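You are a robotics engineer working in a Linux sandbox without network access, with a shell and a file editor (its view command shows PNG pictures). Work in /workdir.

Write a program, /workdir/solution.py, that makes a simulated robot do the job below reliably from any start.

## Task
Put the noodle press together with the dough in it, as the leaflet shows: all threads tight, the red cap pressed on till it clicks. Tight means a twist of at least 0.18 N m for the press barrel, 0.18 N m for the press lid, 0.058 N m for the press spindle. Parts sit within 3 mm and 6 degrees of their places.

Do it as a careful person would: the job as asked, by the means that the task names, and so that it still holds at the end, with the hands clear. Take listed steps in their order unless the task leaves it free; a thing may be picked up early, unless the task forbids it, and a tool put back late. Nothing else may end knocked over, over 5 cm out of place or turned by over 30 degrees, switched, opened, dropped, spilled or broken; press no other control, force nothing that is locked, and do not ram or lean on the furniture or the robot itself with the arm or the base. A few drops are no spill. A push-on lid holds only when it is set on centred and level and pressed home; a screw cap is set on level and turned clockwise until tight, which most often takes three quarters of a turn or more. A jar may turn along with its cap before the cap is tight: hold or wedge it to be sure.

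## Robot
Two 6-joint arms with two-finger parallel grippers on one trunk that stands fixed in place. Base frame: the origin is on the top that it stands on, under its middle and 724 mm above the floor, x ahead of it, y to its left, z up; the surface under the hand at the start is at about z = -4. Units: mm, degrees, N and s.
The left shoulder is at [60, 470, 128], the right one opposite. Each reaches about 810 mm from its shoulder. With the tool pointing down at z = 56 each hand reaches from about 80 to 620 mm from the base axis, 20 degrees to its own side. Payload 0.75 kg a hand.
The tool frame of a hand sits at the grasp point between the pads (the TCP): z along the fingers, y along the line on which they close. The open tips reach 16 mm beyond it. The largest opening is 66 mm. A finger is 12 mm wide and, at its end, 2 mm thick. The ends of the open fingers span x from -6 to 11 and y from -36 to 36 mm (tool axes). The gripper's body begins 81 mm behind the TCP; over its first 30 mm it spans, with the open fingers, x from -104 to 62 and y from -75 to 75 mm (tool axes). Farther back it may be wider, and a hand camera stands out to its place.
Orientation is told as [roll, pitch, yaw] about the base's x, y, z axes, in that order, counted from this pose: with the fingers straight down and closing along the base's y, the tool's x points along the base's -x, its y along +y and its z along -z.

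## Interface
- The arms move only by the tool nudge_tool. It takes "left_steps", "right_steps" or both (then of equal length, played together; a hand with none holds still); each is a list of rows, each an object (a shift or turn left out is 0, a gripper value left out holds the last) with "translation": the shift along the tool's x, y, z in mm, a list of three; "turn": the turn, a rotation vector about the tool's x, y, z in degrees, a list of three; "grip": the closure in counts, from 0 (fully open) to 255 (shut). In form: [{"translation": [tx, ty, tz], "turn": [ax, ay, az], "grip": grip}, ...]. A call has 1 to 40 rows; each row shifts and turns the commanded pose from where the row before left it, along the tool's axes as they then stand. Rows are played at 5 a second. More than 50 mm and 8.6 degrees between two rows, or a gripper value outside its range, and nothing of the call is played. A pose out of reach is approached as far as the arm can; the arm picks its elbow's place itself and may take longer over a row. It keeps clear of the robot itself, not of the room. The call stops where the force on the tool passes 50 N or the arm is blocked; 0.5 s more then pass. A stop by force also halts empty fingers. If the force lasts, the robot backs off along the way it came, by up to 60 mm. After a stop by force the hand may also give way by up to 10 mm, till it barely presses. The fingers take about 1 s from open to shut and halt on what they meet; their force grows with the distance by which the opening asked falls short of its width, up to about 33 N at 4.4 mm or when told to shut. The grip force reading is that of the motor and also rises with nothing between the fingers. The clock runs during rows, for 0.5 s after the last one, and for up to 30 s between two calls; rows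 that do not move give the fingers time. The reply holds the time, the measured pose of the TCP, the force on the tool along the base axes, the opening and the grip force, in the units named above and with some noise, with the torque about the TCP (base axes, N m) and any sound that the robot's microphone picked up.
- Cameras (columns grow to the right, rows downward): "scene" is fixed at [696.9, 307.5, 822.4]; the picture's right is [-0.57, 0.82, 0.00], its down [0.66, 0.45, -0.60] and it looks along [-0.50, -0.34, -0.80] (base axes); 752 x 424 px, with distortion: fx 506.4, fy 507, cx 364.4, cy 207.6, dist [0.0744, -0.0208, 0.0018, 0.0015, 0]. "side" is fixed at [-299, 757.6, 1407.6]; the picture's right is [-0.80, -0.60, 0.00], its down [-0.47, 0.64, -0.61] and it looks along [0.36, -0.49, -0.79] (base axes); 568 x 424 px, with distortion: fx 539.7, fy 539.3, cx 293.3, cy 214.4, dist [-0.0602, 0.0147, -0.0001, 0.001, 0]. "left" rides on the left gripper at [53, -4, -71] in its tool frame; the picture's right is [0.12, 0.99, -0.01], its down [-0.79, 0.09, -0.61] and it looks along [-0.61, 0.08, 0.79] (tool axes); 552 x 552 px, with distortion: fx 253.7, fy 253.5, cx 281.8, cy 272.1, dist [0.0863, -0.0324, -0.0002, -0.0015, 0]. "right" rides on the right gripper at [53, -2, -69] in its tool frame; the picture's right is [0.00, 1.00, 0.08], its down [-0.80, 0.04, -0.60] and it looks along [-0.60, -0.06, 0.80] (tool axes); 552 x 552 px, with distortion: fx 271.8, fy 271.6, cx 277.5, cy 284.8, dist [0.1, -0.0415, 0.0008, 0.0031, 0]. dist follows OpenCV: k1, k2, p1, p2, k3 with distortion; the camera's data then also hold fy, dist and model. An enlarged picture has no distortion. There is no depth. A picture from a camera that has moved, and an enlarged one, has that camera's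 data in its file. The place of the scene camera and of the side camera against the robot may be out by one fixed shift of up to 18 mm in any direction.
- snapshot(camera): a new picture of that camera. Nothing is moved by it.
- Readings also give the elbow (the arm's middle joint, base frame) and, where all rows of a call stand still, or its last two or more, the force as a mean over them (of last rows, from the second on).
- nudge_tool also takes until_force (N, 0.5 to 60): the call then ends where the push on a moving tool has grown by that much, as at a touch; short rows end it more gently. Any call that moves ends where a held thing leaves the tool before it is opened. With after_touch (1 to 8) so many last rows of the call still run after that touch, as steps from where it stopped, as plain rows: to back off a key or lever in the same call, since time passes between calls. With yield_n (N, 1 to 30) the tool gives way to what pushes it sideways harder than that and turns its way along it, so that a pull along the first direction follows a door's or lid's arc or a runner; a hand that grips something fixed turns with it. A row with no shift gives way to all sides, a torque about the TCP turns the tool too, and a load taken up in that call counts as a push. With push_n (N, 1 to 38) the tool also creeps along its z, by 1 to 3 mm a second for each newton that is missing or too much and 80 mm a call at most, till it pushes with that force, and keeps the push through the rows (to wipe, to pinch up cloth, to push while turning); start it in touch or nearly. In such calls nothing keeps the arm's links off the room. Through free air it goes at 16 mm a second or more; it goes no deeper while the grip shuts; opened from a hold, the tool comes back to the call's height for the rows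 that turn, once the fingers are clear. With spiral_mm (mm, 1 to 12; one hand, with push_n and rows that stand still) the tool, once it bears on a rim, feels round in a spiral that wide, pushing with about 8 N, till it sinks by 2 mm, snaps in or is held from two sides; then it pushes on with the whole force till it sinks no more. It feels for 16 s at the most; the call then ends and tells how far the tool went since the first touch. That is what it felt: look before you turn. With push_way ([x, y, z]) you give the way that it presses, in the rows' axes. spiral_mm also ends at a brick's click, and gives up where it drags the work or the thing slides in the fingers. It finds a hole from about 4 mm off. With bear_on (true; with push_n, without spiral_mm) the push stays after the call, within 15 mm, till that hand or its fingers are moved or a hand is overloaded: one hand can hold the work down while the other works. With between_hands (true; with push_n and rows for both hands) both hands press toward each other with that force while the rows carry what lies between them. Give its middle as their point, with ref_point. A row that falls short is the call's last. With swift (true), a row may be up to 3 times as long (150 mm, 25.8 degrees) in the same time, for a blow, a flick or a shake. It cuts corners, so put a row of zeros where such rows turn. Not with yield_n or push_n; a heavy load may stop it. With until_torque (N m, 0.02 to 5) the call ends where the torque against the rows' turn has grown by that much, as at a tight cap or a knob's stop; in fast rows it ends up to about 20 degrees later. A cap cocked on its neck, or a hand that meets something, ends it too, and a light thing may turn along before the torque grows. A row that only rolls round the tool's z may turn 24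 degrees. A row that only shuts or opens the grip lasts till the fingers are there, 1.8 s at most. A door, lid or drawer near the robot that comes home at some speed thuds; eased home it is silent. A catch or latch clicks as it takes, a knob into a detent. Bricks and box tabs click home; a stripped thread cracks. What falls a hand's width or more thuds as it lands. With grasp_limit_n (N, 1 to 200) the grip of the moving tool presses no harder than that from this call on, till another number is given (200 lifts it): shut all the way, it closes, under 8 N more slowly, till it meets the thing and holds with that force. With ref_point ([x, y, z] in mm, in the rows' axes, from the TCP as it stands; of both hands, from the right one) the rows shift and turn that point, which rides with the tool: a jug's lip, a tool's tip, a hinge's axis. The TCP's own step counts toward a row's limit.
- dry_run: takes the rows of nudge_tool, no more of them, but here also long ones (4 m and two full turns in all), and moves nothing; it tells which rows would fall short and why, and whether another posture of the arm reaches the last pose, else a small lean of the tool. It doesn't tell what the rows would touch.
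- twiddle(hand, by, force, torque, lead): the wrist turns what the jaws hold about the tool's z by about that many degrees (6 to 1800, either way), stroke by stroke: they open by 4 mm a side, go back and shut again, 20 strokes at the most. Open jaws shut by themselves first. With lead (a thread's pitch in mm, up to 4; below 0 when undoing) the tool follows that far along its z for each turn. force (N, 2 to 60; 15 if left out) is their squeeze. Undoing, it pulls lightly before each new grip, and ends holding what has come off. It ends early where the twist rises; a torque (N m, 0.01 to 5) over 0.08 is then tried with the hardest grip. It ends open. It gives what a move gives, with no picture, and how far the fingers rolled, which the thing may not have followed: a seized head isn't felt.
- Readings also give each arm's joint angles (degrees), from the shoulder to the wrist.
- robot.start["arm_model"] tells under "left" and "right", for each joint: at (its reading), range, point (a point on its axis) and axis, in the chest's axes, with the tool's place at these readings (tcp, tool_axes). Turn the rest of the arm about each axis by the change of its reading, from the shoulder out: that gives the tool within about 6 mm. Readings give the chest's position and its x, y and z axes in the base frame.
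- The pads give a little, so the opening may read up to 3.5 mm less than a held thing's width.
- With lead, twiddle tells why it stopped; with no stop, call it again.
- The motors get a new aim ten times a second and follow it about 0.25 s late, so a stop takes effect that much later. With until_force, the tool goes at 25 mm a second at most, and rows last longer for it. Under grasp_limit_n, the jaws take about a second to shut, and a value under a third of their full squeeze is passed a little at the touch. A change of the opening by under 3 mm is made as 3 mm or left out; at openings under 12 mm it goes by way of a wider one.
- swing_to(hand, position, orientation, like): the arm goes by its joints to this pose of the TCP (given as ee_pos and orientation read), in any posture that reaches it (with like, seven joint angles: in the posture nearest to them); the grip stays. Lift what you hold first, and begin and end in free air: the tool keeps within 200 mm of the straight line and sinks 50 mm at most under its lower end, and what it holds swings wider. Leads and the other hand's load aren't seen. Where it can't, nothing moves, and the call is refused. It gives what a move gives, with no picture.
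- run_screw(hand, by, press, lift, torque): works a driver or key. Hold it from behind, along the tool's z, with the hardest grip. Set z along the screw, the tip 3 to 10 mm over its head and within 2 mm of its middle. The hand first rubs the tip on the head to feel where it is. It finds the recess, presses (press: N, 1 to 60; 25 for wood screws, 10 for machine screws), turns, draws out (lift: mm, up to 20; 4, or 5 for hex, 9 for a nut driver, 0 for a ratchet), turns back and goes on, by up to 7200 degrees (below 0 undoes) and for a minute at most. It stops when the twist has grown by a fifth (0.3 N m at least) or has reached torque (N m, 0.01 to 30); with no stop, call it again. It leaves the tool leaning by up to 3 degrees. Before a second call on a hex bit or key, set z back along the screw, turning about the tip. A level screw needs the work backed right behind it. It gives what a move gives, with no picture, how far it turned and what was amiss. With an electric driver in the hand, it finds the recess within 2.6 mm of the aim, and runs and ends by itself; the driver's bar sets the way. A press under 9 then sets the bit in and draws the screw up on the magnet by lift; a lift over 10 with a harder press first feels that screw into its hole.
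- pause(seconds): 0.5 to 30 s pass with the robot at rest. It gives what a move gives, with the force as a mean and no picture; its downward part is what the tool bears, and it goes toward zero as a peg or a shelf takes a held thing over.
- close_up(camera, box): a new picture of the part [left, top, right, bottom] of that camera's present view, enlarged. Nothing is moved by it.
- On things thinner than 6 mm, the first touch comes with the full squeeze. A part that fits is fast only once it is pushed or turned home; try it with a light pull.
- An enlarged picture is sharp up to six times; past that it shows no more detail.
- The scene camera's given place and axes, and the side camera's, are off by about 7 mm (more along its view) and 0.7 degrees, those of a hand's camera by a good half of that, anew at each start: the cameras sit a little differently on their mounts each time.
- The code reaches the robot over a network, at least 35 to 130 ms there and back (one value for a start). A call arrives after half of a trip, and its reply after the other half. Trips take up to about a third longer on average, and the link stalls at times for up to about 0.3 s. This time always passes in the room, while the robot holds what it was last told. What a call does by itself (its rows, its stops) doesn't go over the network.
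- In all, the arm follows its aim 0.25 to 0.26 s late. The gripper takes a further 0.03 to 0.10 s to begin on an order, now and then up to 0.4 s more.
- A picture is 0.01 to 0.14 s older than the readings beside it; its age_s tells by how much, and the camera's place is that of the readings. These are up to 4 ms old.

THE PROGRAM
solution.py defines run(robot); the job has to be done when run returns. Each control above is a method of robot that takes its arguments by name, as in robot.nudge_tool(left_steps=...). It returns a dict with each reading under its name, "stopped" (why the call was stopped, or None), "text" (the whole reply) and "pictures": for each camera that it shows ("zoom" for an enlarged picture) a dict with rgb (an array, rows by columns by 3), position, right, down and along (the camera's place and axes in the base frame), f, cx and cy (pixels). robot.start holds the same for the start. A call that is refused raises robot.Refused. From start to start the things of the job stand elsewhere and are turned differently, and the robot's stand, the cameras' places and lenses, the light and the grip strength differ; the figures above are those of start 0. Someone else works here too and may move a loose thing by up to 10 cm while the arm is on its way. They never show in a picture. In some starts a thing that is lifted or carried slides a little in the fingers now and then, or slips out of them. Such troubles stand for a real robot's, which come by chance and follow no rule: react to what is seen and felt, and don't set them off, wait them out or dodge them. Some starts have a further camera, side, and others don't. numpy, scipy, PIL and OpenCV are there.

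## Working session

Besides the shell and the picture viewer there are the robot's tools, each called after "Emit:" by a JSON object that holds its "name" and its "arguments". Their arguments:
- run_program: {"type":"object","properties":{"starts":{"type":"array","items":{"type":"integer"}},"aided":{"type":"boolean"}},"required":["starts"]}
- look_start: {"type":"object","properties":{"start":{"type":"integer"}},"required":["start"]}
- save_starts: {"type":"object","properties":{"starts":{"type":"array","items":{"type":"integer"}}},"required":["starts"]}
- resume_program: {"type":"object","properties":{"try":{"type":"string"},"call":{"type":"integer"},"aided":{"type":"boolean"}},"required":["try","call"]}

Start 0 reads:
t: 0.0
left_ee_pos: [333.8, 116.8, 269.8]
left_orientation: [1.0, 0.8, -0.3]
left_contact_force: [0.3, -0.2, 0.5]
left_moment: [-0.06, -0.04, -0.01]
left_finger_gap: 66.0
left_gripper_force: 0.0
left_joint angles: [52.2, 21.0, 0.0, 53.0, 0.1, 107.3, 51.8]
left_elbow: [160.1, 341.2, 387.0]
right_ee_pos: [355.3, -217.3, 235.8]
right_orientation: [-0.8, 1.0, 0.3]
right_contact_force: [0.6, 0.7, 0.9]
right_moment: [0.02, 0.02, 0.0]
right_finger_gap: 66.0
right_gripper_force: 0.0
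right_joint angles: [40.5, 6.6, 0.0, 80.3, 0.0, 94.5, 40.1]
right_elbow: [131.1, -409.0, 419.0]
chest position: [-0.0, 0.1, 128.1]
chest axes: [[1.0, -0.0003, 0.0], [0.0003, 1.0, 0.0], [0.0, 0.0, 1.0]]
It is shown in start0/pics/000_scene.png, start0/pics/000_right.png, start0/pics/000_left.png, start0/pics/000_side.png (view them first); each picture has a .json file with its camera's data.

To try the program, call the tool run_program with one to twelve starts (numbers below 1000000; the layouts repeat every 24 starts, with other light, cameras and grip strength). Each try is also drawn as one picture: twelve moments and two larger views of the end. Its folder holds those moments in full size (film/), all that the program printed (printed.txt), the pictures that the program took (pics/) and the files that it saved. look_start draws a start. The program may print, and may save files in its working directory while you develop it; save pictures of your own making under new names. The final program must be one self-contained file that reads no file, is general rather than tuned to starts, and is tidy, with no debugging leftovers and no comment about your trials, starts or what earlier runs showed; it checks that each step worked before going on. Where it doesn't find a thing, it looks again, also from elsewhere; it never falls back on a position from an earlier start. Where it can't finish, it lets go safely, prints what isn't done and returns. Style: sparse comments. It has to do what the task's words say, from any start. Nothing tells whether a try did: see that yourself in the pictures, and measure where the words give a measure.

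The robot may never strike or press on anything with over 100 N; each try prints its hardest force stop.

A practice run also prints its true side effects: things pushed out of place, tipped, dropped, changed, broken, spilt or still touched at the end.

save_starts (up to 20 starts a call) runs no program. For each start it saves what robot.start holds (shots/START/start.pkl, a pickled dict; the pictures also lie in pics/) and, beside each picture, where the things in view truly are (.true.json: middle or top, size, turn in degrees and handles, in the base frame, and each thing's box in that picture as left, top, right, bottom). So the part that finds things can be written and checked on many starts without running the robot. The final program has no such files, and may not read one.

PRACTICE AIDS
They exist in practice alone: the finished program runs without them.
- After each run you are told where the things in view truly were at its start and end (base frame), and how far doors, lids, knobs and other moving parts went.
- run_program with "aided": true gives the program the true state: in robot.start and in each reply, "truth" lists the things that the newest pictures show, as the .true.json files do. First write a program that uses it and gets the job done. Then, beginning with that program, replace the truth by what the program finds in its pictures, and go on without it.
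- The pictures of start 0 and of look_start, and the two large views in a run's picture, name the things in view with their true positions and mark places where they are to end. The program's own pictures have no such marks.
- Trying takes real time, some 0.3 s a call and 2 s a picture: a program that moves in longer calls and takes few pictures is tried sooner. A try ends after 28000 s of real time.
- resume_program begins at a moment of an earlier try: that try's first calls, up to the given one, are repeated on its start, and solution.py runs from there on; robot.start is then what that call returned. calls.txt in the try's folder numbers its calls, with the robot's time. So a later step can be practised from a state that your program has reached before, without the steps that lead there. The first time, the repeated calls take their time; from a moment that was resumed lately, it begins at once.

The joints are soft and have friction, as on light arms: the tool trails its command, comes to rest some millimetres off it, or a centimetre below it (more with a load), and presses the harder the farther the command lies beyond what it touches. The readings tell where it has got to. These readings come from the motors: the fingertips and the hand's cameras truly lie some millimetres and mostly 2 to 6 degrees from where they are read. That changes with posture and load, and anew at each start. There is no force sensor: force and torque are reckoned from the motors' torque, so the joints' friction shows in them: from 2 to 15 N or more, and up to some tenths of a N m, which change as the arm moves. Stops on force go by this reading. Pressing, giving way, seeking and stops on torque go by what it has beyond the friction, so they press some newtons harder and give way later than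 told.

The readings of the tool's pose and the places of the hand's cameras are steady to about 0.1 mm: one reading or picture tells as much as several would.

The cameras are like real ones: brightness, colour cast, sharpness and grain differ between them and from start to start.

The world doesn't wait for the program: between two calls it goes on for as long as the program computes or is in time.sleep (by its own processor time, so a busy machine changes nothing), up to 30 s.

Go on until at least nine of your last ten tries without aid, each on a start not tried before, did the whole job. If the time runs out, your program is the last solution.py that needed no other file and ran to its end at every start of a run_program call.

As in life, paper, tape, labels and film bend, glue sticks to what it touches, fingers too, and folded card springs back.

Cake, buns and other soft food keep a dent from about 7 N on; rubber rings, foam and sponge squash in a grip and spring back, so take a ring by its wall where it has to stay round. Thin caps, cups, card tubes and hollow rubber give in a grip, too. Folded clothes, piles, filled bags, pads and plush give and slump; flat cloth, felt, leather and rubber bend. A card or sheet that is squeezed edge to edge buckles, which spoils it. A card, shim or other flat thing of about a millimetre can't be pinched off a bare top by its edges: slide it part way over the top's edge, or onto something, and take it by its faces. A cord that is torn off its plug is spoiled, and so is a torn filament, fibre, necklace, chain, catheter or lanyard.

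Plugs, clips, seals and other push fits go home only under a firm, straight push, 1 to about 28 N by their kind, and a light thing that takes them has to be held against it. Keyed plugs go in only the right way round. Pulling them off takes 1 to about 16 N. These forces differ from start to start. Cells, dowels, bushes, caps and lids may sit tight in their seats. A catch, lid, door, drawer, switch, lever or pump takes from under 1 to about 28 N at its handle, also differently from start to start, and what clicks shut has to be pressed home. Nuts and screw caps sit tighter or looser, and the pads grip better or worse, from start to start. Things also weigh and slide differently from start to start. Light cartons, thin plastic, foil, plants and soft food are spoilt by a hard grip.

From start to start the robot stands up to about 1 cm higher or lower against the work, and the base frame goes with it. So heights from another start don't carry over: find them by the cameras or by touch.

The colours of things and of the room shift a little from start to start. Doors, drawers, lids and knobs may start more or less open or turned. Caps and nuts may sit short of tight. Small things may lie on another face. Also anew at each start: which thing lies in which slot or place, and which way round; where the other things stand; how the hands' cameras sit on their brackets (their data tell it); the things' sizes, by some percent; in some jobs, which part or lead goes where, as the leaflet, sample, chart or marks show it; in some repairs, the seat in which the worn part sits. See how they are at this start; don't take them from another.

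```bash
cd /workdir && ls -laR . | head -50 && cat start0/pics/*.json && nproc && free -g && python3 -V && pip list 2>/dev/null
```

```text
.:
total 16
drwxr-xr-x  4 agent agent 4096 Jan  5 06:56 .
drwxr-xr-x 22 root  root  4096 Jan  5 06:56 ..
drwxr-xr-x  2 agent agent 4096 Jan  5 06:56 pics
drwxr-xr-x  3 agent agent 4096 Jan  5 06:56 start0

./pics:
total 8
drwxr-xr-x 2 agent agent 4096 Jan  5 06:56 .
drwxr-xr-x 4 agent agent 4096 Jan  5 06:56 ..

./start0:
total 12
drwxr-xr-x 3 agent agent 4096 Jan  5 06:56 .
drwxr-xr-x 4 agent agent 4096 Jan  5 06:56 ..
drwxr-xr-x 2 agent agent 4096 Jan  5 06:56 pics

./start0/pics:
total 1556
drwxr-xr-x 2 agent agent   4096 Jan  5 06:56 .
drwxr-xr-x 3 agent agent   4096 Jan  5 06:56 ..
-rw-r--r-- 1 agent agent    272 Jan  1  1970 000_left.json
-rw-r--r-- 1 agent agent 419454 Jan  1  1970 000_left.png
-rw-r--r-- 1 agent agent    272 Jan  1  1970 000_right.json
-rw-r--r-- 1 agent agent 374321 Jan  1  1970 000_right.png
-rw-r--r-- 1 agent agent    273 Jan  1  1970 000_scene.json
-rw-r--r-- 1 agent agent 447523 Jan  1  1970 000_scene.png
-rw-r--r-- 1 agent agent    276 Jan  1  1970 000_side.json
-rw-r--r-- 1 agent agent 317173 Jan  1  1970 000_side.png
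{"position": [282.0, 111.8, 341.4], "right": [-0.1131, 0.9932, 0.027], "down": [0.7942, 0.0741, 0.6031], "along": [0.597, 0.0896, -0.7972], "f": 253.7, "cx": 281.8, "cy": 272.1, "fy": 253.5, "dist": [0.0863, -0.0324, -0.0002, -0.0015, 0], "model": "radial", "age_s": 0.03}{"position": [303.5, -218.3, 305.9], "right": [-0.0028, 0.996, -0.0893], "down": [0.8083, 0.0549, 0.5862], "along": [0.5888, -0.0705, -0.8052], "f": 271.8, "cx": 277.5, "cy": 284.8, "fy": 271.6, "dist": [0.1, -0.0415, 0.0008, 0.0031, 0], "model": "radial", "age_s": 0.052}{"position": [696.9, 307.5, 822.4], "right": [-0.5682, 0.8229, 0.0], "down": [0.6565, 0.4533, -0.6029], "along": [-0.4961, -0.3426, -0.7978], "f": 506.4, "cx": 364.4, "cy": 207.6, "fy": 507.0, "dist": [0.0744, -0.0208, 0.0018, 0.0015, 0], "model": "radial", "age_s": 0.067}{"position": [-299.0, 757.6, 1407.6], "right": [-0.8026, -0.5966, 0.0], "down": [-0.4733, 0.6367, -0.6088], "along": [0.3632, -0.4886, -0.7933], "f": 539.7, "cx": 293.3, "cy": 214.4, "fy": 539.3, "dist": [-0.0602, 0.0147, -0.0001, 0.001, 0], "model": "radial", "age_s": 0.104}2
               total        used        free      shared  buff/cache   available
Mem:               3           0           3           0           0           3
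Swap:              0           0           0
Python 3.13.15
```

View /workdir/start0/pics/000_scene.png

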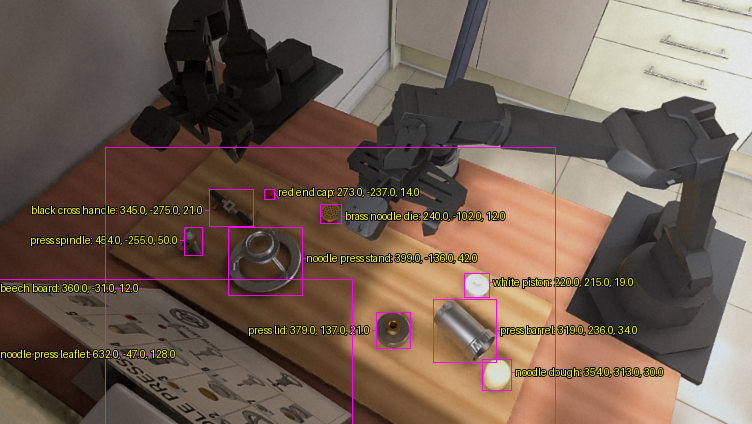

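View /workdir/start0/pics/000_right.png

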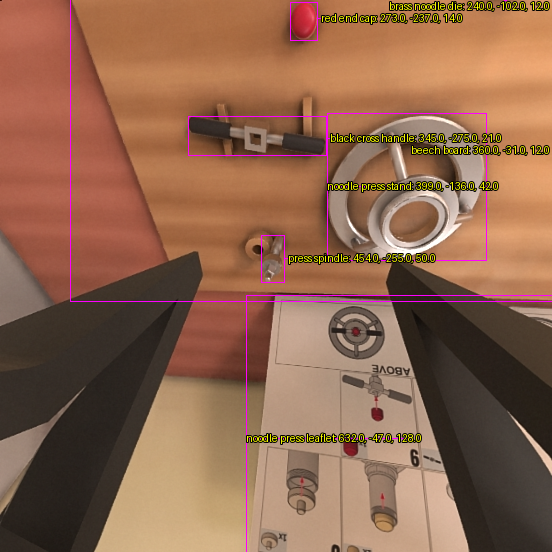

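View /workdir/start0/pics/000_left.png

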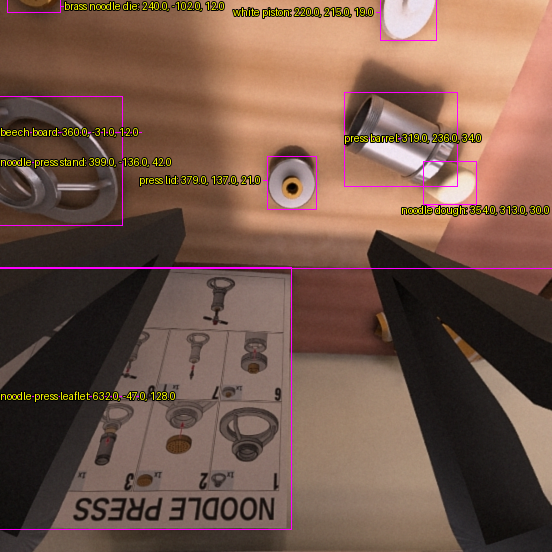

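View /workdir/start0/pics/000_side.png

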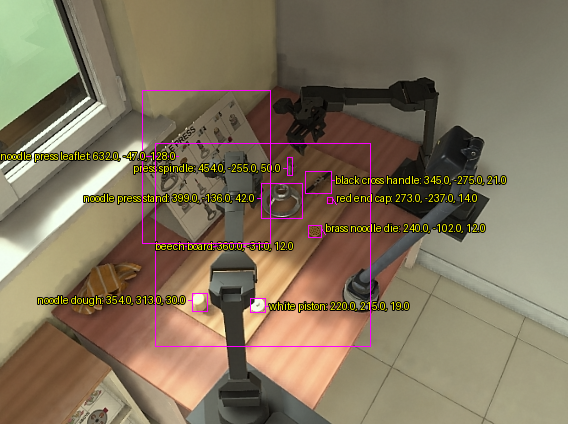

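Emit:
{"name": "save_starts", "arguments": {"starts": [0,1,2,3,4,5,6,7,8,9,10,11,12,13,14,15,16,17,18,19]}}

```text
shots/0: start.pkl, pics/000_scene.true.json, pics/000_right.true.json, pics/000_left.true.json, pics/000_side.true.json
shots/1: start.pkl, pics/000_scene.true.json, pics/000_right.true.json, pics/000_left.true.json, pics/000_side.true.json
shots/2: start.pkl, pics/000_scene.true.json, pics/000_right.true.json, pics/000_left.true.json, pics/000_side.true.json
shots/3: start.pkl, pics/000_scene.true.json, pics/000_right.true.json, pics/000_left.true.json, pics/000_side.true.json
shots/4: start.pkl, pics/000_scene.true.json, pics/000_right.true.json, pics/000_left.true.json, pics/000_side.true.json
shots/5: start.pkl, pics/000_scene.true.json, pics/000_right.true.json, pics/000_left.true.json, pics/000_side.true.json
shots/6: start.pkl, pics/000_scene.true.json, pics/000_right.true.json, pics/000_left.true.json, pics/000_side.true.json
shots/7: start.pkl, pics/000_scene.true.json, pics/000_right.true.json, pics/000_left.true.json, pics/000_side.true.json
shots/8: start.pkl, pics/000_scene.true.json, pics/000_right.true.json, pics/000_left.true.json, pics/000_side.true.json
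shots/9: start.pkl, pics/000_scene.true.json, pics/000_right.true.json, pics/000_left.true.json, pics/000_side.true.json
shots/10: start.pkl, pics/000_scene.true.json, pics/000_right.true.json, pics/000_left.true.json, pics/000_side.true.json
shots/11: start.pkl, pics/000_scene.true.json, pics/000_right.true.json, pics/000_left.true.json, pics/000_side.true.json
shots/12: start.pkl, pics/000_scene.true.json, pics/000_right.true.json, pics/000_left.true.json, pics/000_side.true.json
shots/13: start.pkl, pics/000_scene.true.json, pics/000_right.true.json, pics/000_left.true.json, pics/000_side.true.json
shots/14: start.pkl, pics/000_scene.true.json, pics/000_right.true.json, pics/000_left.true.json, pics/000_side.true.json
shots/15: start.pkl, pics/000_scene.true.json, pics/000_right.true.json, pics/000_left.true.json, pics/000_side.true.json
shots/16: start.pkl, pics/000_scene.true.json, pics/000_right.true.json, pics/000_left.true.json, pics/000_side.true.json
shots/17: start.pkl, pics/000_scene.true.json, pics/000_right.true.json, pics/000_left.true.json, pics/000_side.true.json
shots/18: start.pkl, pics/000_scene.true.json, pics/000_right.true.json, pics/000_left.true.json, pics/000_side.true.json
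shots/19: start.pkl, pics/000_scene.true.json, pics/000_right.true.json, pics/000_left.true.json, pics/000_side.true.json
```

```bash
cd /workdir && ls -R shots | head -40; python3 -c "
import numpy, scipy, cv2, PIL; print(numpy.__version__, scipy.__version__, cv2.__version__, PIL.__version__)"; python3 -c "help('modules')" 2>/dev/null | tail -80; which gcc g++ cc clang
```

```text
shots:
0
1
10
11
12
13
14
15
16
17
18
19
2
3
4
5
6
7
8
9

shots/0:
pics
start.pkl

shots/0/pics:
000_left.json
000_left.png
000_left.true.json
000_right.json
000_right.png
000_right.true.json
000_scene.json
000_scene.png
000_scene.true.json
000_side.json
000_side.png
000_side.true.json

2.3.5 1.16.1 4.12.0 12.3.0
__future__          _string             fileinput           resource
__hello__           _strptime           fnmatch             rlcompleter
__phello__          _struct             fractions           robot_link
_abc                _suggestions        fsspec              runpy
_aix_support        _symtable           ftplib              sched
_android_support    _sysconfig          functools           scipy
_apple_support      _sysconfigdata__linux_x86_64-linux-gnu gc                  secrets
_ast                _testbuffer         genericpath         select
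_asyncio            _testcapi           getopt              selectors
_bisect             _testclinic         getpass             shelve
_blake2             _testclinic_limited gettext             shlex
_bz2                _testexternalinspection glfw                shutil
_codecs             _testimportmultiple glob                signal
_codecs_cn          _testinternalcapi   graphlib            site
_codecs_hk          _testlimitedcapi    grp                 smtplib
_codecs_iso2022     _testmultiphase     gzip                socket
_codecs_jp          _testsinglephase    hashlib             socketserver
_codecs_kr          _thread             heapq               sqlite3
_codecs_tw          _threading_local    hmac                sre_compile
_collections        _tokenize           html                sre_constants
_collections_abc    _tracemalloc        http                sre_parse
_colorize           _typing             idlelib             ssl
_compat_pickle      _uuid               imaplib             stat
_compression        _warnings           importlib           statistics
_contextvars        _weakref            importlib_resources string
_csv                _weakrefset         inspect             stringprep
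_ctypes             _xxtestfuzz         io                  struct
_ctypes_test        _zoneinfo           ipaddress           subprocess
_curses             abc                 itertools           symtable
_curses_panel       absl                json                sys
_datetime           antigravity         keyword             sysconfig
_dbm                argparse            linecache           syslog
_decimal            array               locale              tabnanny
_elementtree        ast                 logging             tarfile
_functools          asyncio             lzma                tempfile
_gdbm               atexit              mailbox             termios
_hashlib            base64              marshal             test
_heapq              bdb                 math                textwrap
_imp                binascii            mimetypes           this
_interpchannels     bisect              mmap                threading
_interpqueues       builtins            modulefinder        time
_interpreters       bz2                 mujoco              timeit
_io                 cProfile            multiprocessing     tkinter
_ios_support        calendar            netrc               token
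_json               cmath               ntpath              tokenize
_locale             cmd                 nturl2path          tomllib
_lsprof             code                numbers             trace
_lzma               codecs              numpy               traceback
_markupbase         codeop              opcode              tracemalloc
_md5                collections         operator            tty
_multibytecodec     colorsys            optparse            turtle
_multiprocessing    compileall          os                  turtledemo
_opcode             concurrent          pathlib             types
_opcode_metadata    configparser        pdb                 typing
_operator           contextlib          pickle              typing_extensions
_osx_support        contextvars         pickletools         unicodedata
_pickle             copy                pkgutil             unittest
_posixshmem         copyreg             platform            urllib
_posixsubprocess    csv                 plistlib            uuid
_py_abc             ctypes              poplib              venv
_pydatetime         curses              posix               warnings
_pydecimal          cv2                 posixpath           wave
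_pyio               dataclasses         pprint              weakref
_pylong             datetime            profile             webbrowser
_pyrepl             dbm                 pstats              wsgiref
_queue              decimal             pty                 xml
_random             difflib             pwd                 xmlrpc
_sha1               dis                 py_compile          xxlimited
_sha2               doctest             pyclbr              xxlimited_35
_sha3               email               pydoc               xxsubtype
_signal             encodings           pydoc_data          zipapp
_sitebuiltins       ensurepip           pyexpat             zipfile
_socket             enum                queue               zipimport
_sqlite3            errno               quopri              zipp
_sre                etils               random              zlib
_ssl                faulthandler        re                  zoneinfo

Enter any module name to get more help.  Or, type "modules spam" to search
for modules whose name or summary contain the string "spam".
which: no gcc in (/usr/local/sbin:/usr/local/bin:/usr/sbin:/usr/bin:/sbin:/bin)
which: no g++ in (/usr/local/sbin:/usr/local/bin:/usr/sbin:/usr/bin:/sbin:/bin)
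which: no cc in (/usr/local/sbin:/usr/local/bin:/usr/sbin:/usr/bin:/sbin:/bin)
which: no clang in (/usr/local/sbin:/usr/local/bin:/usr/sbin:/usr/bin:/sbin:/bin)
```

```bash
cd /workdir && cat shots/0/pics/000_scene.true.json; echo; python3 -c "
import pickle
d=pickle.load(open('shots/0/start.pkl','rb'))
for k,v in d.items():
    if k=='pictures':
        for c,p in v.items(): print(c,{a:(b if a!='rgb' else b.shape) for a,b in p.items()})
    else: print(k,':',v)
"
```

```text
{"time_s": 0.0, "things": [{"name": "noodle press stand", "centre": [399.0, -136.0, 42.0], "size": [135.0, 135.0, 70.0], "yaw": -6.0, "tilt": 0, "foot_top_z": [7.0, 76.0], "box": [228, 227, 302, 295]}, {"name": "brass noodle die", "centre": [240.0, -102.0, 12.0], "size": [43.0, 43.0, 9.0], "yaw": -10.0, "tilt": 0, "foot_top_z": [7.0, 16.0], "box": [320, 204, 341, 223]}, {"name": "noodle dough", "centre": [354.0, 313.0, 30.0], "size": [39.0, 37.0, 47.0], "yaw": -97.0, "tilt": 0, "foot_top_z": [7.0, 54.0], "box": [482, 359, 511, 390]}, {"name": "white piston", "centre": [220.0, 215.0, 19.0], "size": [43.0, 43.0, 24.0], "yaw": -142.0, "tilt": 0, "foot_top_z": [7.0, 31.0], "box": [464, 273, 489, 297]}, {"name": "black cross handle", "centre": [345.0, -275.0, 21.0], "size": [124.0, 20.0, 13.0], "yaw": 83.0, "tilt": 15, "foot_top_z": [12.0, 30.0], "box": [209, 189, 253, 226]}, {"name": "press barrel", "centre": [319.0, 236.0, 34.0], "size": [57.0, 57.0, 89.0], "yaw": -105.0, "tilt": 93, "foot_top_z": [3.0, 65.0], "box": [433, 299, 496, 362]}, {"name": "press lid", "centre": [379.0, 137.0, 21.0], "size": [58.0, 58.0, 28.0], "yaw": -150.0, "tilt": 0, "foot_top_z": [7.0, 35.0], "box": [376, 312, 410, 348]}, {"name": "press spindle", "centre": [454.0, -255.0, 50.0], "size": [21.0, 21.0, 86.0], "yaw": 60.0,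 "tilt": 0, "foot_top_z": [7.0, 92.0], "box": [184, 227, 202, 255]}, {"name": "red end cap", "centre": [273.0, -237.0, 14.0], "size": [19.0, 18.0, 15.0], "yaw": -34.0, "tilt": 0, "foot_top_z": [7.0, 22.0], "box": [264, 189, 274, 199]}, {"name": "beech board", "centre": [360.0, -31.0, 12.0], "size": [771.0, 320.0, 32.0], "yaw": -86.0, "tilt": 0, "foot_top_z": [-4.0, 28.0], "box": [105, 147, 555, 429]}, {"name": "noodle press leaflet", "centre": [632.0, -47.0, 128.0], "size": [420.0, 193.0, 265.0], "yaw": -87.0, "tilt": 0, "foot_top_z": [-4.0, 261.0], "box": [-3, 279, 352, 432]}]}
stopped : None
text : t: 0.0
left_ee_pos: [333.8, 116.8, 269.8]
left_orientation: [1.0, 0.8, -0.3]
left_contact_force: [0.3, -0.2, 0.5]
left_moment: [-0.06, -0.04, -0.01]
left_finger_gap: 66.0
left_gripper_force: 0.0
left_joint angles: [52.2, 21.0, 0.0, 53.0, 0.1, 107.3, 51.8]
left_elbow: [160.1, 341.2, 387.0]
right_ee_pos: [355.3, -217.3, 235.8]
right_orientation: [-0.8, 1.0, 0.3]
right_contact_force: [0.6, 0.7, 0.9]
right_moment: [0.02, 0.02, 0.0]
right_finger_gap: 66.0
right_gripper_force: 0.0
right_joint angles: [40.5, 6.6, 0.0, 80.3, 0.0, 94.5, 40.1]
right_elbow: [131.1, -409.0, 419.0]
chest position: [-0.0, 0.1, 128.1]
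chest axes: [[1.0, -0.0003, 0.0], [0.0003, 1.0, 0.0], [0.0, 0.0, 1.0]]
t : 0.0
left_ee_pos : [333.8, 116.8, 269.8]
left_orientation : [1.0, 0.8, -0.3]
left_contact_force : [0.3, -0.2, 0.5]
left_moment : [-0.06, -0.04, -0.01]
left_finger_gap : 66.0
left_gripper_force : 0.0
left_joint angles : [52.2, 21.0, 0.0, 53.0, 0.1, 107.3, 51.8]
left_elbow : [160.1, 341.2, 387.0]
right_ee_pos : [355.3, -217.3, 235.8]
right_orientation : [-0.8, 1.0, 0.3]
right_contact_force : [0.6, 0.7, 0.9]
right_moment : [0.02, 0.02, 0.0]
right_finger_gap : 66.0
right_gripper_force : 0.0
right_joint angles : [40.5, 6.6, 0.0, 80.3, 0.0, 94.5, 40.1]
right_elbow : [131.1, -409.0, 419.0]
chest position : [-0.0, 0.1, 128.1]
chest axes : [[1.0, -0.0003, 0.0], [0.0003, 1.0, 0.0], [0.0, 0.0, 1.0]]
scene {'position': array([696.9, 307.5, 822.4]), 'right': array([-0.5682,  0.8229,  0.    ]), 'down': array([ 0.6565,  0.4533, -0.6029]), 'along': array([-0.4961, -0.3426, -0.7978]), 'f': 506.4, 'cx': 364.4, 'cy': 207.6, 'fy': 507.0, 'dist': array([ 0.0744, -0.0208,  0.0018,  0.0015,  0.    ]), 'model': 'radial', 'age_s': 0.067, 'rgb': (424, 752, 3)}
right {'position': array([ 303.5, -218.3,  305.9]), 'right': array([-0.0028,  0.996 , -0.0893]), 'down': array([0.8083, 0.0549, 0.5862]), 'along': array([ 0.5888, -0.0705, -0.8052]), 'f': 271.8, 'cx': 277.5, 'cy': 284.8, 'fy': 271.6, 'dist': array([ 0.1   , -0.0415,  0.0008,  0.0031,  0.    ]), 'model': 'radial', 'age_s': 0.052, 'rgb': (552, 552, 3)}
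left {'position': array([282. , 111.8, 341.4]), 'right': array([-0.1131,  0.9932,  0.027 ]), 'down': array([0.7942, 0.0741, 0.6031]), 'along': array([ 0.597 ,  0.0896, -0.7972]), 'f': 253.7, 'cx': 281.8, 'cy': 272.1, 'fy': 253.5, 'dist': array([ 0.0863, -0.0324, -0.0002, -0.0015,  0.    ]), 'model': 'radial', 'age_s': 0.03, 'rgb': (552, 552, 3)}
side {'position': array([-299. ,  757.6, 1407.6]), 'right': array([-0.8026, -0.5966,  0.    ]), 'down': array([-0.4733,  0.6367, -0.6088]), 'along': array([ 0.3632, -0.4886, -0.7933]), 'f': 539.7, 'cx': 293.3, 'cy': 214.4, 'fy': 539.3, 'dist': array([-0.0602,  0.0147, -0.0001,  0.001 ,  0.    ]), 'model': 'radial', 'age_s': 0.104, 'rgb': (424, 568, 3)}
arm_model : {'left': {'at': [52.18, 20.97, 0.0, 53.03, 0.08, 107.29, 51.84], 'range': [[-175.0, 175.0], [-104.0, 70.0], [0.0, 0.0], [2.0, 178.0], [-175.0, 175.0], [-105.0, 126.0], [-175.0, 175.0]], 'point': [[60.0, 470.0, -48.0], [60.0, 470.0, 0.0], [60.0, 470.0, 0.0], [159.9, 341.3, 258.8], [277.8, 189.4, 314.0], [336.8, 113.4, 341.5], [335.2, 115.2, 236.8]], 'axis': [[0.0, 0.0, -1.0], [0.7899, 0.6132, 0.0], [0.0, 0.0, 0.0], [0.7899, 0.6132, 0.0], [-0.5894, 0.7594, -0.2755], [0.7902, 0.6129, -0.0014], [0.015, -0.017, 0.9997]], 'slides': [False, False, False, False, False, False, False], 'tcp': [333.9, 116.8, 141.8], 'tool_axes': [[-0.9999, 0.0055, 0.0143], [0.0057, 0.9998, 0.0169], [-0.0142, 0.017, -0.9998]]}, 'right': {'at': [40.53, 6.6, 0.0, 80.28, 0.03, 94.46, 40.13], 'range': [[-175.0, 175.0], [-104.0, 70.0], [0.0, 0.0], [2.0, 178.0], [-175.0, 175.0], [-105.0, 126.0], [-175.0, 175.0]], 'point': [[60.0, -470.0, -48.0], [60.0, -470.0, 0.0], [60.0, -470.0, 0.0], [131.2, -409.1, 291.2], [283.0, -279.4, 302.1], [358.9, -214.5, 307.5], [357.0, -216.0, 202.8]], 'axis': [[0.0, 0.0, 1.0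], [-0.6499, 0.76, 0.0], [0.0, 0.0, 0.0], [-0.6499, 0.76, 0.0], [0.7589, 0.6489, 0.0544], [-0.6499, 0.76, 0.0005], [-0.018, -0.0148, -0.9997]], 'slides': [False, False, False, False, False, False, False], 'tcp': [355.3, -217.4, 107.8], 'tool_axes': [[-0.9998, -0.006, 0.0173], [-0.0063, 0.9999, -0.0147], [-0.0172, -0.0148, -0.9997]]}}
```

Emit:
{"name": "save_starts", "arguments": {"starts": [20,21,22,23,24,25,26,27,28,29,30,31,32,33,34,35,36,37,38,39]}}

```text
shots/20: start.pkl, pics/000_scene.true.json, pics/000_right.true.json, pics/000_left.true.json, pics/000_side.true.json
shots/21: start.pkl, pics/000_scene.true.json, pics/000_right.true.json, pics/000_left.true.json, pics/000_side.true.json
shots/22: start.pkl, pics/000_scene.true.json, pics/000_right.true.json, pics/000_left.true.json, pics/000_side.true.json
shots/23: start.pkl, pics/000_scene.true.json, pics/000_right.true.json, pics/000_left.true.json, pics/000_side.true.json
shots/24: start.pkl, pics/000_scene.true.json, pics/000_right.true.json, pics/000_left.true.json, pics/000_side.true.json
shots/25: start.pkl, pics/000_scene.true.json, pics/000_right.true.json, pics/000_left.true.json, pics/000_side.true.json
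shots/26: start.pkl, pics/000_scene.true.json, pics/000_right.true.json, pics/000_left.true.json, pics/000_side.true.json
shots/27: start.pkl, pics/000_scene.true.json, pics/000_right.true.json, pics/000_left.true.json, pics/000_side.true.json
shots/28: start.pkl, pics/000_scene.true.json, pics/000_right.true.json, pics/000_left.true.json, pics/000_side.true.json
shots/29: start.pkl, pics/000_scene.true.json, pics/000_right.true.json, pics/000_left.true.json, pics/000_side.true.json
shots/30: start.pkl, pics/000_scene.true.json, pics/000_right.true.json, pics/000_left.true.json, pics/000_side.true.json
shots/31: start.pkl, pics/000_scene.true.json, pics/000_right.true.json, pics/000_left.true.json, pics/000_side.true.json
shots/32: start.pkl, pics/000_scene.true.json, pics/000_right.true.json, pics/000_left.true.json, pics/000_side.true.json
shots/33: start.pkl, pics/000_scene.true.json, pics/000_right.true.json, pics/000_left.true.json, pics/000_side.true.json
shots/34: start.pkl, pics/000_scene.true.json, pics/000_right.true.json, pics/000_left.true.json, pics/000_side.true.json
shots/35: start.pkl, pics/000_scene.true.json, pics/000_right.true.json, pics/000_left.true.json, pics/000_side.true.json
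shots/36: start.pkl, pics/000_scene.true.json, pics/000_right.true.json, pics/000_left.true.json, pics/000_side.true.json
shots/37: start.pkl, pics/000_scene.true.json, pics/000_right.true.json, pics/000_left.true.json, pics/000_side.true.json
shots/38: start.pkl, pics/000_scene.true.json, pics/000_right.true.json, pics/000_left.true.json, pics/000_side.true.json
shots/39: start.pkl, pics/000_scene.true.json, pics/000_right.true.json, pics/000_left.true.json, pics/000_side.true.json
```

```bash
cd /workdir && mkdir -p tools v && cat > tools/mont.py <<'E'
import sys, cv2, numpy as np
def mont(ims, cols, out, scale=1.0, labels=None):
    ims=[cv2.imread(i) if isinstance(i,str) else i for i in ims]
    if scale!=1: ims=[cv2.resize(i,None,fx=scale,fy=scale,interpolation=cv2.INTER_AREA if scale<1 else cv2.INTER_CUBIC) for i in ims]
    h=max(i.shape[0] for i in ims); w=max(i.shape[1] for i in ims)
    rows=(len(ims)+cols-1)//cols
    M=np.zeros((rows*h,cols*w,3),np.uint8)
    for k,i in enumerate(ims):
        r,c=divmod(k,cols); M[r*h:r*h+i.shape[0],c*w:c*w+i.shape[1]]=i
        if labels: cv2.putText(M,str(labels[k]),(c*w+4,r*h+16),0,0.5,(0,255,255),1)
    cv2.imwrite(out,M)
if __name__=='__main__':
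    out,cols,scale=sys.argv[1],int(sys.argv[2]),float(sys.argv[3])
    fs=sys.argv[4:]
    mont(fs,cols,out,scale,['/'.join(f.split('/')[-3:]) for f in fs])
E
python3 tools/mont.py v/a.jpg 3 0.85 $(for i in 0 1 2 3 4 5 6 7 8 9 10 11; do echo shots/$i/pics/000_scene.png; done)
python3 - <<'E'
import json,glob,pickle
T={}
for s in range(40):
    t={}
    for f in glob.glob(f'shots/{s}/pics/*.true.json'):
        for th in json.load(open(f))['things']: t[th['name']]=th
    T[s]=t
names=sorted({n for t in T.values() for n in t})
for n in names:
    print(n)
    for s in list(range(0,24,1 if n in('press barrel','noodle press stand') else 3))+[24,27]:
        th=T[s].get(n)
        if th: print('  ',s,*[[int(x) for x in th[k]] for k in('centre','size','foot_top_z')],th['yaw'],th['tilt'])
E
```

```text
beech board
   0 [360, -31, 12] [771, 320, 32] [-4, 28] -86.0 0
   3 [317, -21, 16] [772, 320, 32] [0, 32] -89.0 0
   6 [352, -38, 10] [790, 327, 33] [-6, 26] -87.0 0
   9 [342, -54, 15] [784, 325, 32] [-1, 31] -86.0 0
   15 [310, -10, 15] [764, 317, 32] [-1, 31] -91.0 0
   18 [334, 11, 16] [773, 320, 32] [0, 32] -83.0 0
   21 [314, -1, 11] [778, 323, 32] [-5, 27] -97.0 0
   24 [360, -31, 12] [771, 320, 32] [-4, 28] -86.0 0
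   27 [317, -21, 16] [772, 320, 32] [0, 32] -89.0 0
black cross handle
   0 [345, -275, 21] [124, 20, 13] [12, 30] 83.0 15
   3 [290, -262, 25] [124, 20, 13] [16, 34] 102.0 15
   6 [301, -290, 17] [127, 20, 13] [2, 32] 105.0 17
   9 [301, -297, 24] [126, 20, 13] [15, 34] 89.0 15
   12 [292, -289, 23] [122, 19, 13] [14, 32] -88.0 15
   15 [279, -245, 24] [123, 19, 13] [15, 33] -87.0 15
   18 [314, -238, 25] [124, 20, 13] [16, 34] 79.0 15
   21 [247, -222, 20] [125, 20, 13] [11, 29] 81.0 15
   24 [345, -275, 21] [124, 20, 13] [12, 30] 83.0 15
   27 [290, -262, 25] [124, 20, 13] [16, 34] 102.0 15
brass noodle die
   0 [240, -102, 12] [43, 43, 9] [7, 16] -10.0 0
   3 [207, 118, 16] [43, 43, 9] [11, 21] 77.0 0
   6 [255, -188, 10] [44, 44, 10] [5, 15] 24.0 0
   9 [202, 263, 15] [44, 44, 10] [10, 20] -21.0 0
   12 [169, 258, 14] [42, 42, 9] [9, 18] -57.0 0
   15 [250, -126, 15] [43, 43, 9] [11, 20] 37.0 0
   18 [184, 223, 16] [43, 43, 9] [11, 21] -153.0 0
   21 [228, 264, 11] [44, 44, 9] [6, 16] 18.0 0
   24 [240, -102, 12] [43, 43, 9] [7, 16] -10.0 0
   27 [207, 118, 16] [43, 43, 9] [11, 21] 77.0 0
napkinTraceback (most recent call last):
  File "<stdin>", line 13, in <module>
KeyError: 'size'
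```

View /workdir/v/a.jpg

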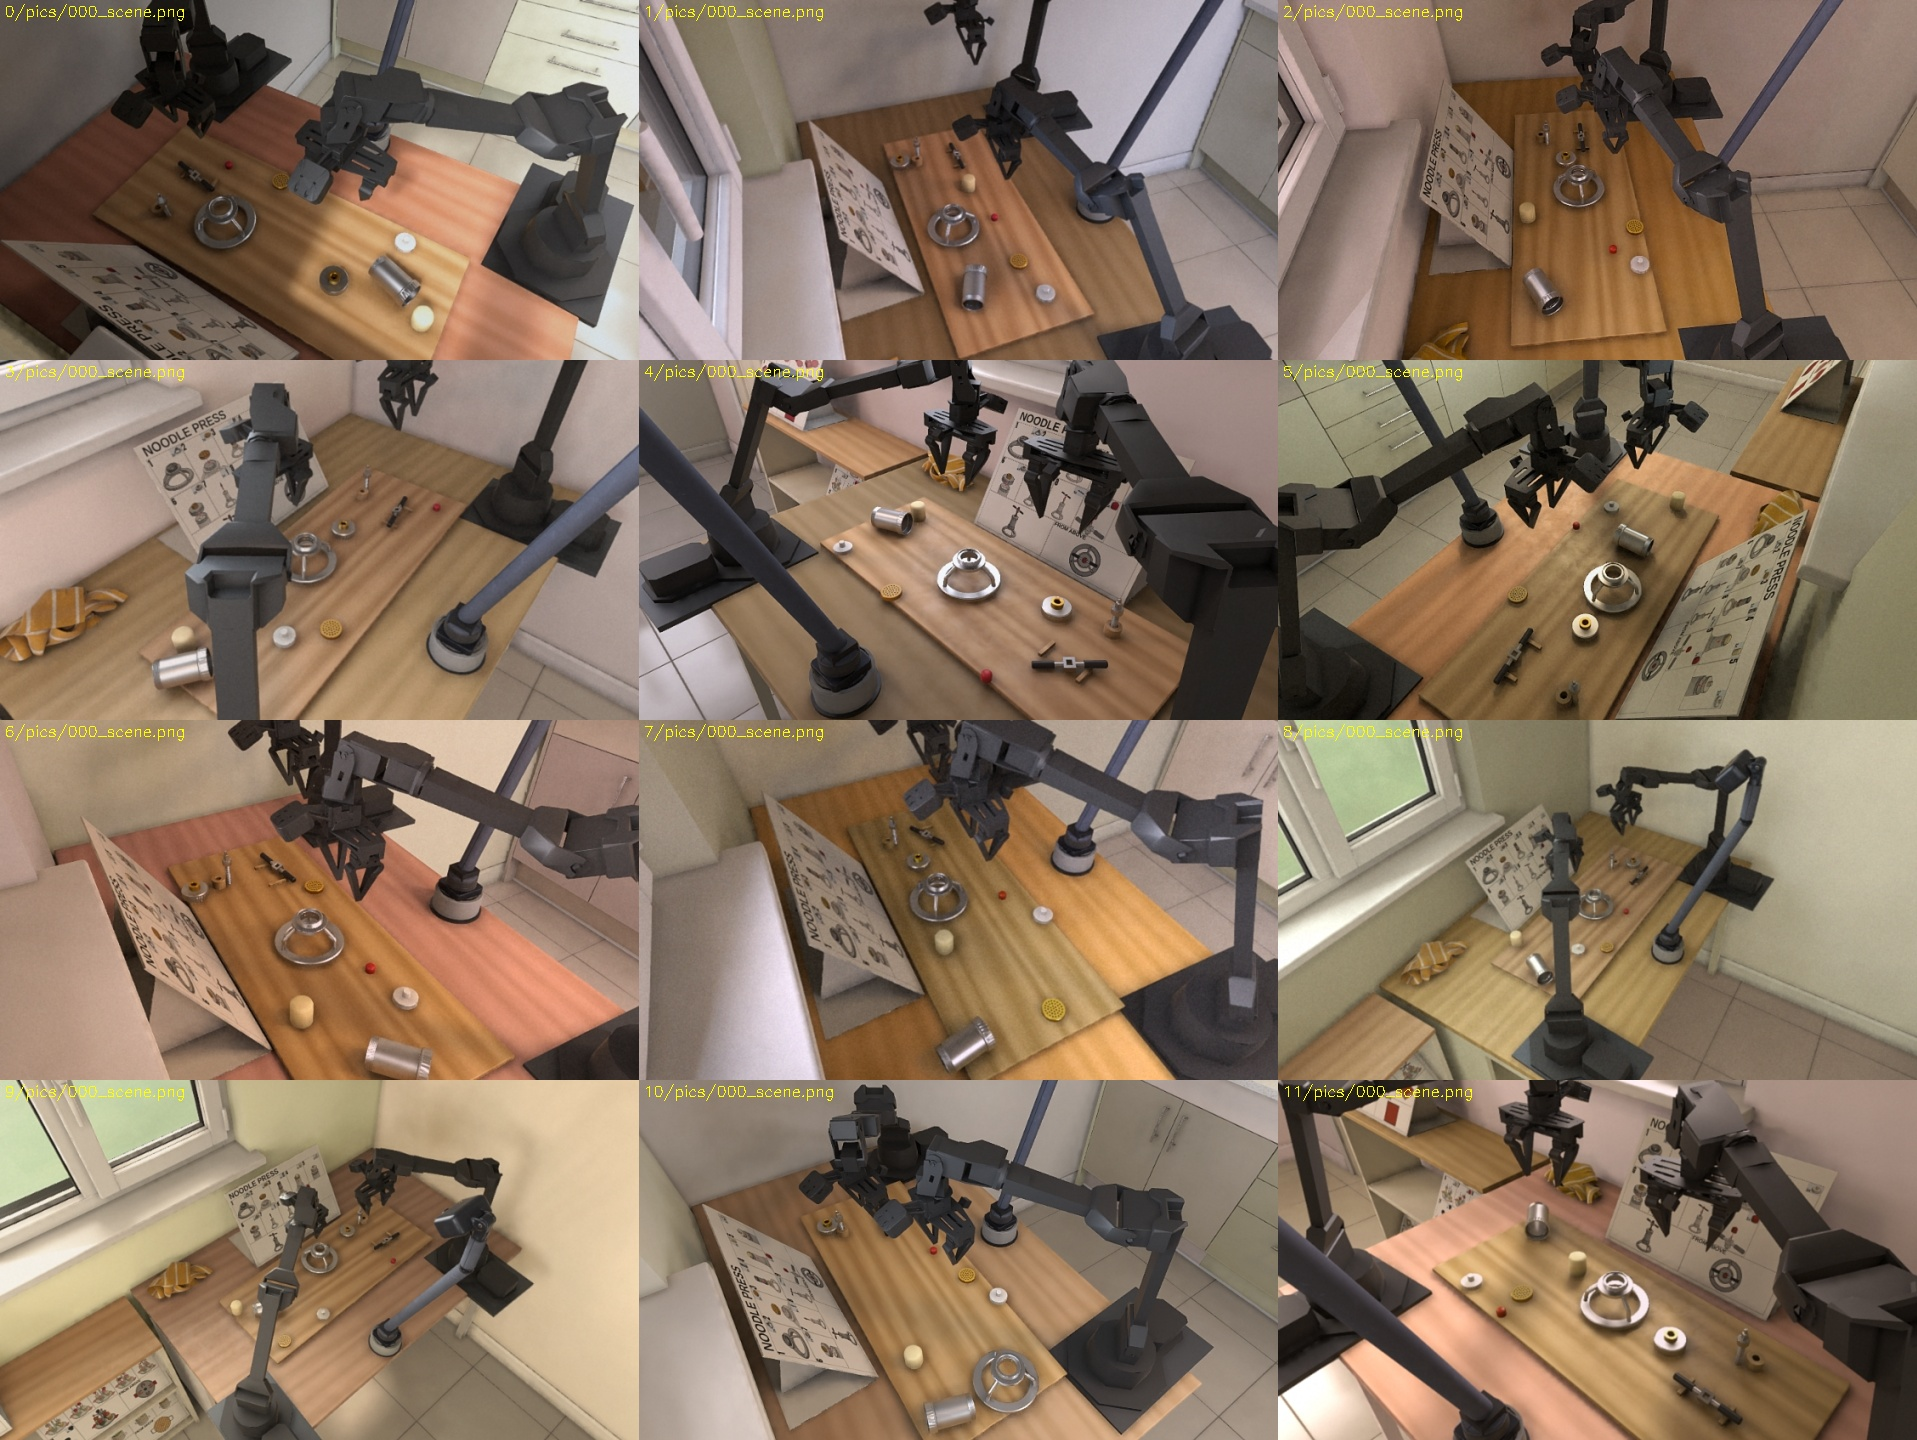

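```bash
cd /workdir && python3 - <<'E'
import json,glob,pickle
T={}
for s in range(40):
    t={}
    for f in glob.glob(f'shots/{s}/pics/*.true.json'):
        for th in json.load(open(f))['things']: t[th['name']]=th
    T[s]=t
names=sorted({n for t in T.values() for n in t})
print(names)
N=['noodle press stand','brass noodle die','press barrel','noodle dough','white piston','press lid','press spindle','black cross handle','red end cap','noodle press leaflet']
print([n[-6:] for n in N])
for s in range(24):
    t=T[s]
    print(s,' | '.join(('%d,%d'%tuple(t[n]['centre'][:2]) if n in t else '-') for n in N), '|| bar',t['press barrel']['yaw'],t['press barrel']['tilt'],t['press barrel']['size'][2],'st',t[N[0]]['size'][0],t[N[0]]['foot_top_z'], [n[-6:] for n in N if n in t and t[n]['tilt'] not in (0,15,93)], 'side' in pickle.load(open(f'shots/{s}/start.pkl','rb'))['pictures'])
E
python3 tools/mont.py v/a.jpg 4 0.85 $(for i in 1 2 3 4 5 6 ; do echo shots/$i/pics/000_right.png shots/$i/pics/000_left.png; done)
```

```text
['beech board', 'black cross handle', 'brass noodle die', 'napkin', 'noodle dough', 'noodle press leaflet', 'noodle press stand', 'press barrel', 'press lid', 'press spindle', 'red end cap', 'white piston']
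[' stand', 'le die', 'barrel', ' dough', 'piston', 'ss lid', 'pindle', 'handle', 'nd cap', 'eaflet']
0 399,-136 | 240,-102 | 319,236 | 354,313 | 220,215 | 379,137 | 454,-255 | 345,-275 | 273,-237 | 632,-47 || bar -105.0 93 89.0 st 135.0 [7.0, 76.0] [] True
1 402,-17 | 271,133 | 400,196 | 326,-157 | 240,238 | 500,-319 | 443,-331 | 328,-301 | 287,-26 | 633,-38 || bar 72.0 93 90.0 st 137.0 [3.0, 73.0] [] True
2 343,-61 | 214,89 | 452,265 | 482,29 | 222,203 | 370,-181 | 421,-266 | 316,-270 | 278,153 | 621,-42 || bar -63.0 93 92.0 st 140.0 [12.0, 83.0] [] True
3 364,4 | 207,118 | 353,349 | 399,310 | 267,185 | 360,-131 | 407,-297 | 290,-262 | 222,-344 | 610,-58 || bar 49.0 93 89.0 st 136.0 [11.0, 81.0] [] True
4 323,31 | 186,118 | 339,304 | 413,292 | 206,318 | 372,-154 | 395,-258 | 273,-245 | 163,-159 | 591,-29 || bar 108.0 93 89.0 st 134.0 [6.0, 75.0] ['handle'] True
5 393,1 | 214,-124 | 378,143 | 416,345 | 259,249 | 392,-120 | 452,-257 | 302,-246 | 212,135 | 631,-40 || bar -2.0 93 90.0 st 136.0 [4.0, 75.0] [] True
6 347,-27 | 255,-188 | 357,290 | 446,140 | 262,179 | 504,-286 | 422,-294 | 301,-290 | 279,91 | 617,-40 || bar -47.0 93 91.0 st 139.0 [5.0, 76.0] ['handle'] True
7 371,-11 | 287,333 | 468,332 | 413,119 | 177,133 | 368,-152 | 394,-260 | 309,-241 | 230,41 | 592,-10 || bar 73.0 95 90.0 st 136.0 [3.0, 73.0] ['barrel', 'handle'] True
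8 323,-31 | 172,110 | 285,322 | 434,264 | 245,173 | 348,-334 | 405,-265 | 279,-274 | 214,-75 | 597,33 || bar -25.0 93 92.0 st 139.0 [5.0, 76.0] [] True
9 397,-45 | 202,263 | 331,239 | 397,318 | 202,98 | 435,-215 | 445,-285 | 301,-297 | 220,-252 | 621,-53 || bar 65.0 93 91.0 st 138.0 [10.0, 81.0] [] True
10 285,361 | 180,82 | 425,352 | 419,208 | 156,182 | 395,-295 | 370,-252 | 261,-224 | 202,-43 | 586,-24 || bar 159.0 93 93.0 st 141.0 [5.0, 78.0] [] True
11 353,27 | 266,199 | 459,332 | 390,152 | 229,309 | 331,-112 | 364,-230 | 258,-221 | 203,194 | 615,-29 || bar 41.0 93 91.0 st 138.0 [3.0, 74.0] [] True
12 293,-21 | 169,258 | 447,264 | 337,-124 | 268,248 | 415,-115 | 401,-283 | 292,-289 | 187,-180 | - || bar -73.0 93 88.0 st 133.0 [9.0, 78.0] [] True
13 386,43 | 259,89 | 423,233 | 376,332 | 256,316 | 403,-164 | 431,-245 | 315,-261 | 209,58 | 626,-26 || bar 106.0 93 88.0 st 134.0 [2.0, 71.0] [] True
14 341,41 | 215,39 | 389,251 | 278,199 | 228,212 | 311,-157 | 386,-262 | 295,-263 | 187,-169 | 593,-38 || bar 3.0 93 88.0 st 133.0 [5.0, 73.0] [] True
15 317,23 | 250,-126 | 424,321 | 321,243 | 225,306 | 351,-194 | 386,-262 | 279,-245 | 156,-98 | 579,-54 || bar -38.0 93 89.0 st 134.0 [11.0, 79.0] [] True
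16 373,63 | 261,-18 | 286,374 | 438,-47 | 179,56 | 486,-306 | 427,-264 | 319,-253 | 303,-123 | 624,4 || bar -173.0 93 91.0 st 138.0 [11.0, 82.0] [] True
17 390,29 | 192,281 | 303,344 | 352,256 | 181,48 | 435,174 | 396,-299 | 293,-282 | 230,-97 | 602,-58 || bar -41.0 90 92.0 st 140.0 [10.0, 82.0] ['barrel'] True
18 307,4 | 184,223 | 298,140 | 441,334 | 248,202 | 471,-110 | 424,-229 | 314,-238 | 267,-197 | 612,43 || bar 19.0 93 90.0 st 136.0 [11.0, 81.0] [] True
19 311,29 | 191,168 | 451,301 | 362,-83 | 256,298 | 502,-327 | 444,-308 | 314,-287 | 207,-152 | 613,-36 || bar -76.0 93 90.0 st 136.0 [4.0, 74.0] [] True
20 321,12 | 131,56 | 295,299 | 331,169 | 232,176 | 384,-295 | 347,-233 | 255,-249 | 116,127 | 535,3 || bar -91.0 93 89.0 st 135.0 [5.0, 75.0] [] True
21 359,-29 | 228,264 | 432,233 | 433,350 | 237,363 | 379,-169 | 362,-265 | 247,-222 | 242,-136 | 581,-63 || bar 97.0 93 90.0 st 137.0 [6.0, 76.0] [] True
22 370,15 | 186,228 | 414,325 | 332,187 | 244,14 | 447,-154 | 457,-265 | 350,-278 | 198,52 | 621,-1 || bar 36.0 93 95.0 st 143.0 [5.0, 79.0] [] True
23 381,-54 | 266,83 | 513,216 | 436,268 | 265,268 | 394,-370 | 441,-331 | 310,-295 | 251,-164 | 628,-90 || bar -70.0 90 91.0 st 137.0 [2.0, 73.0] ['barrel'] True
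```

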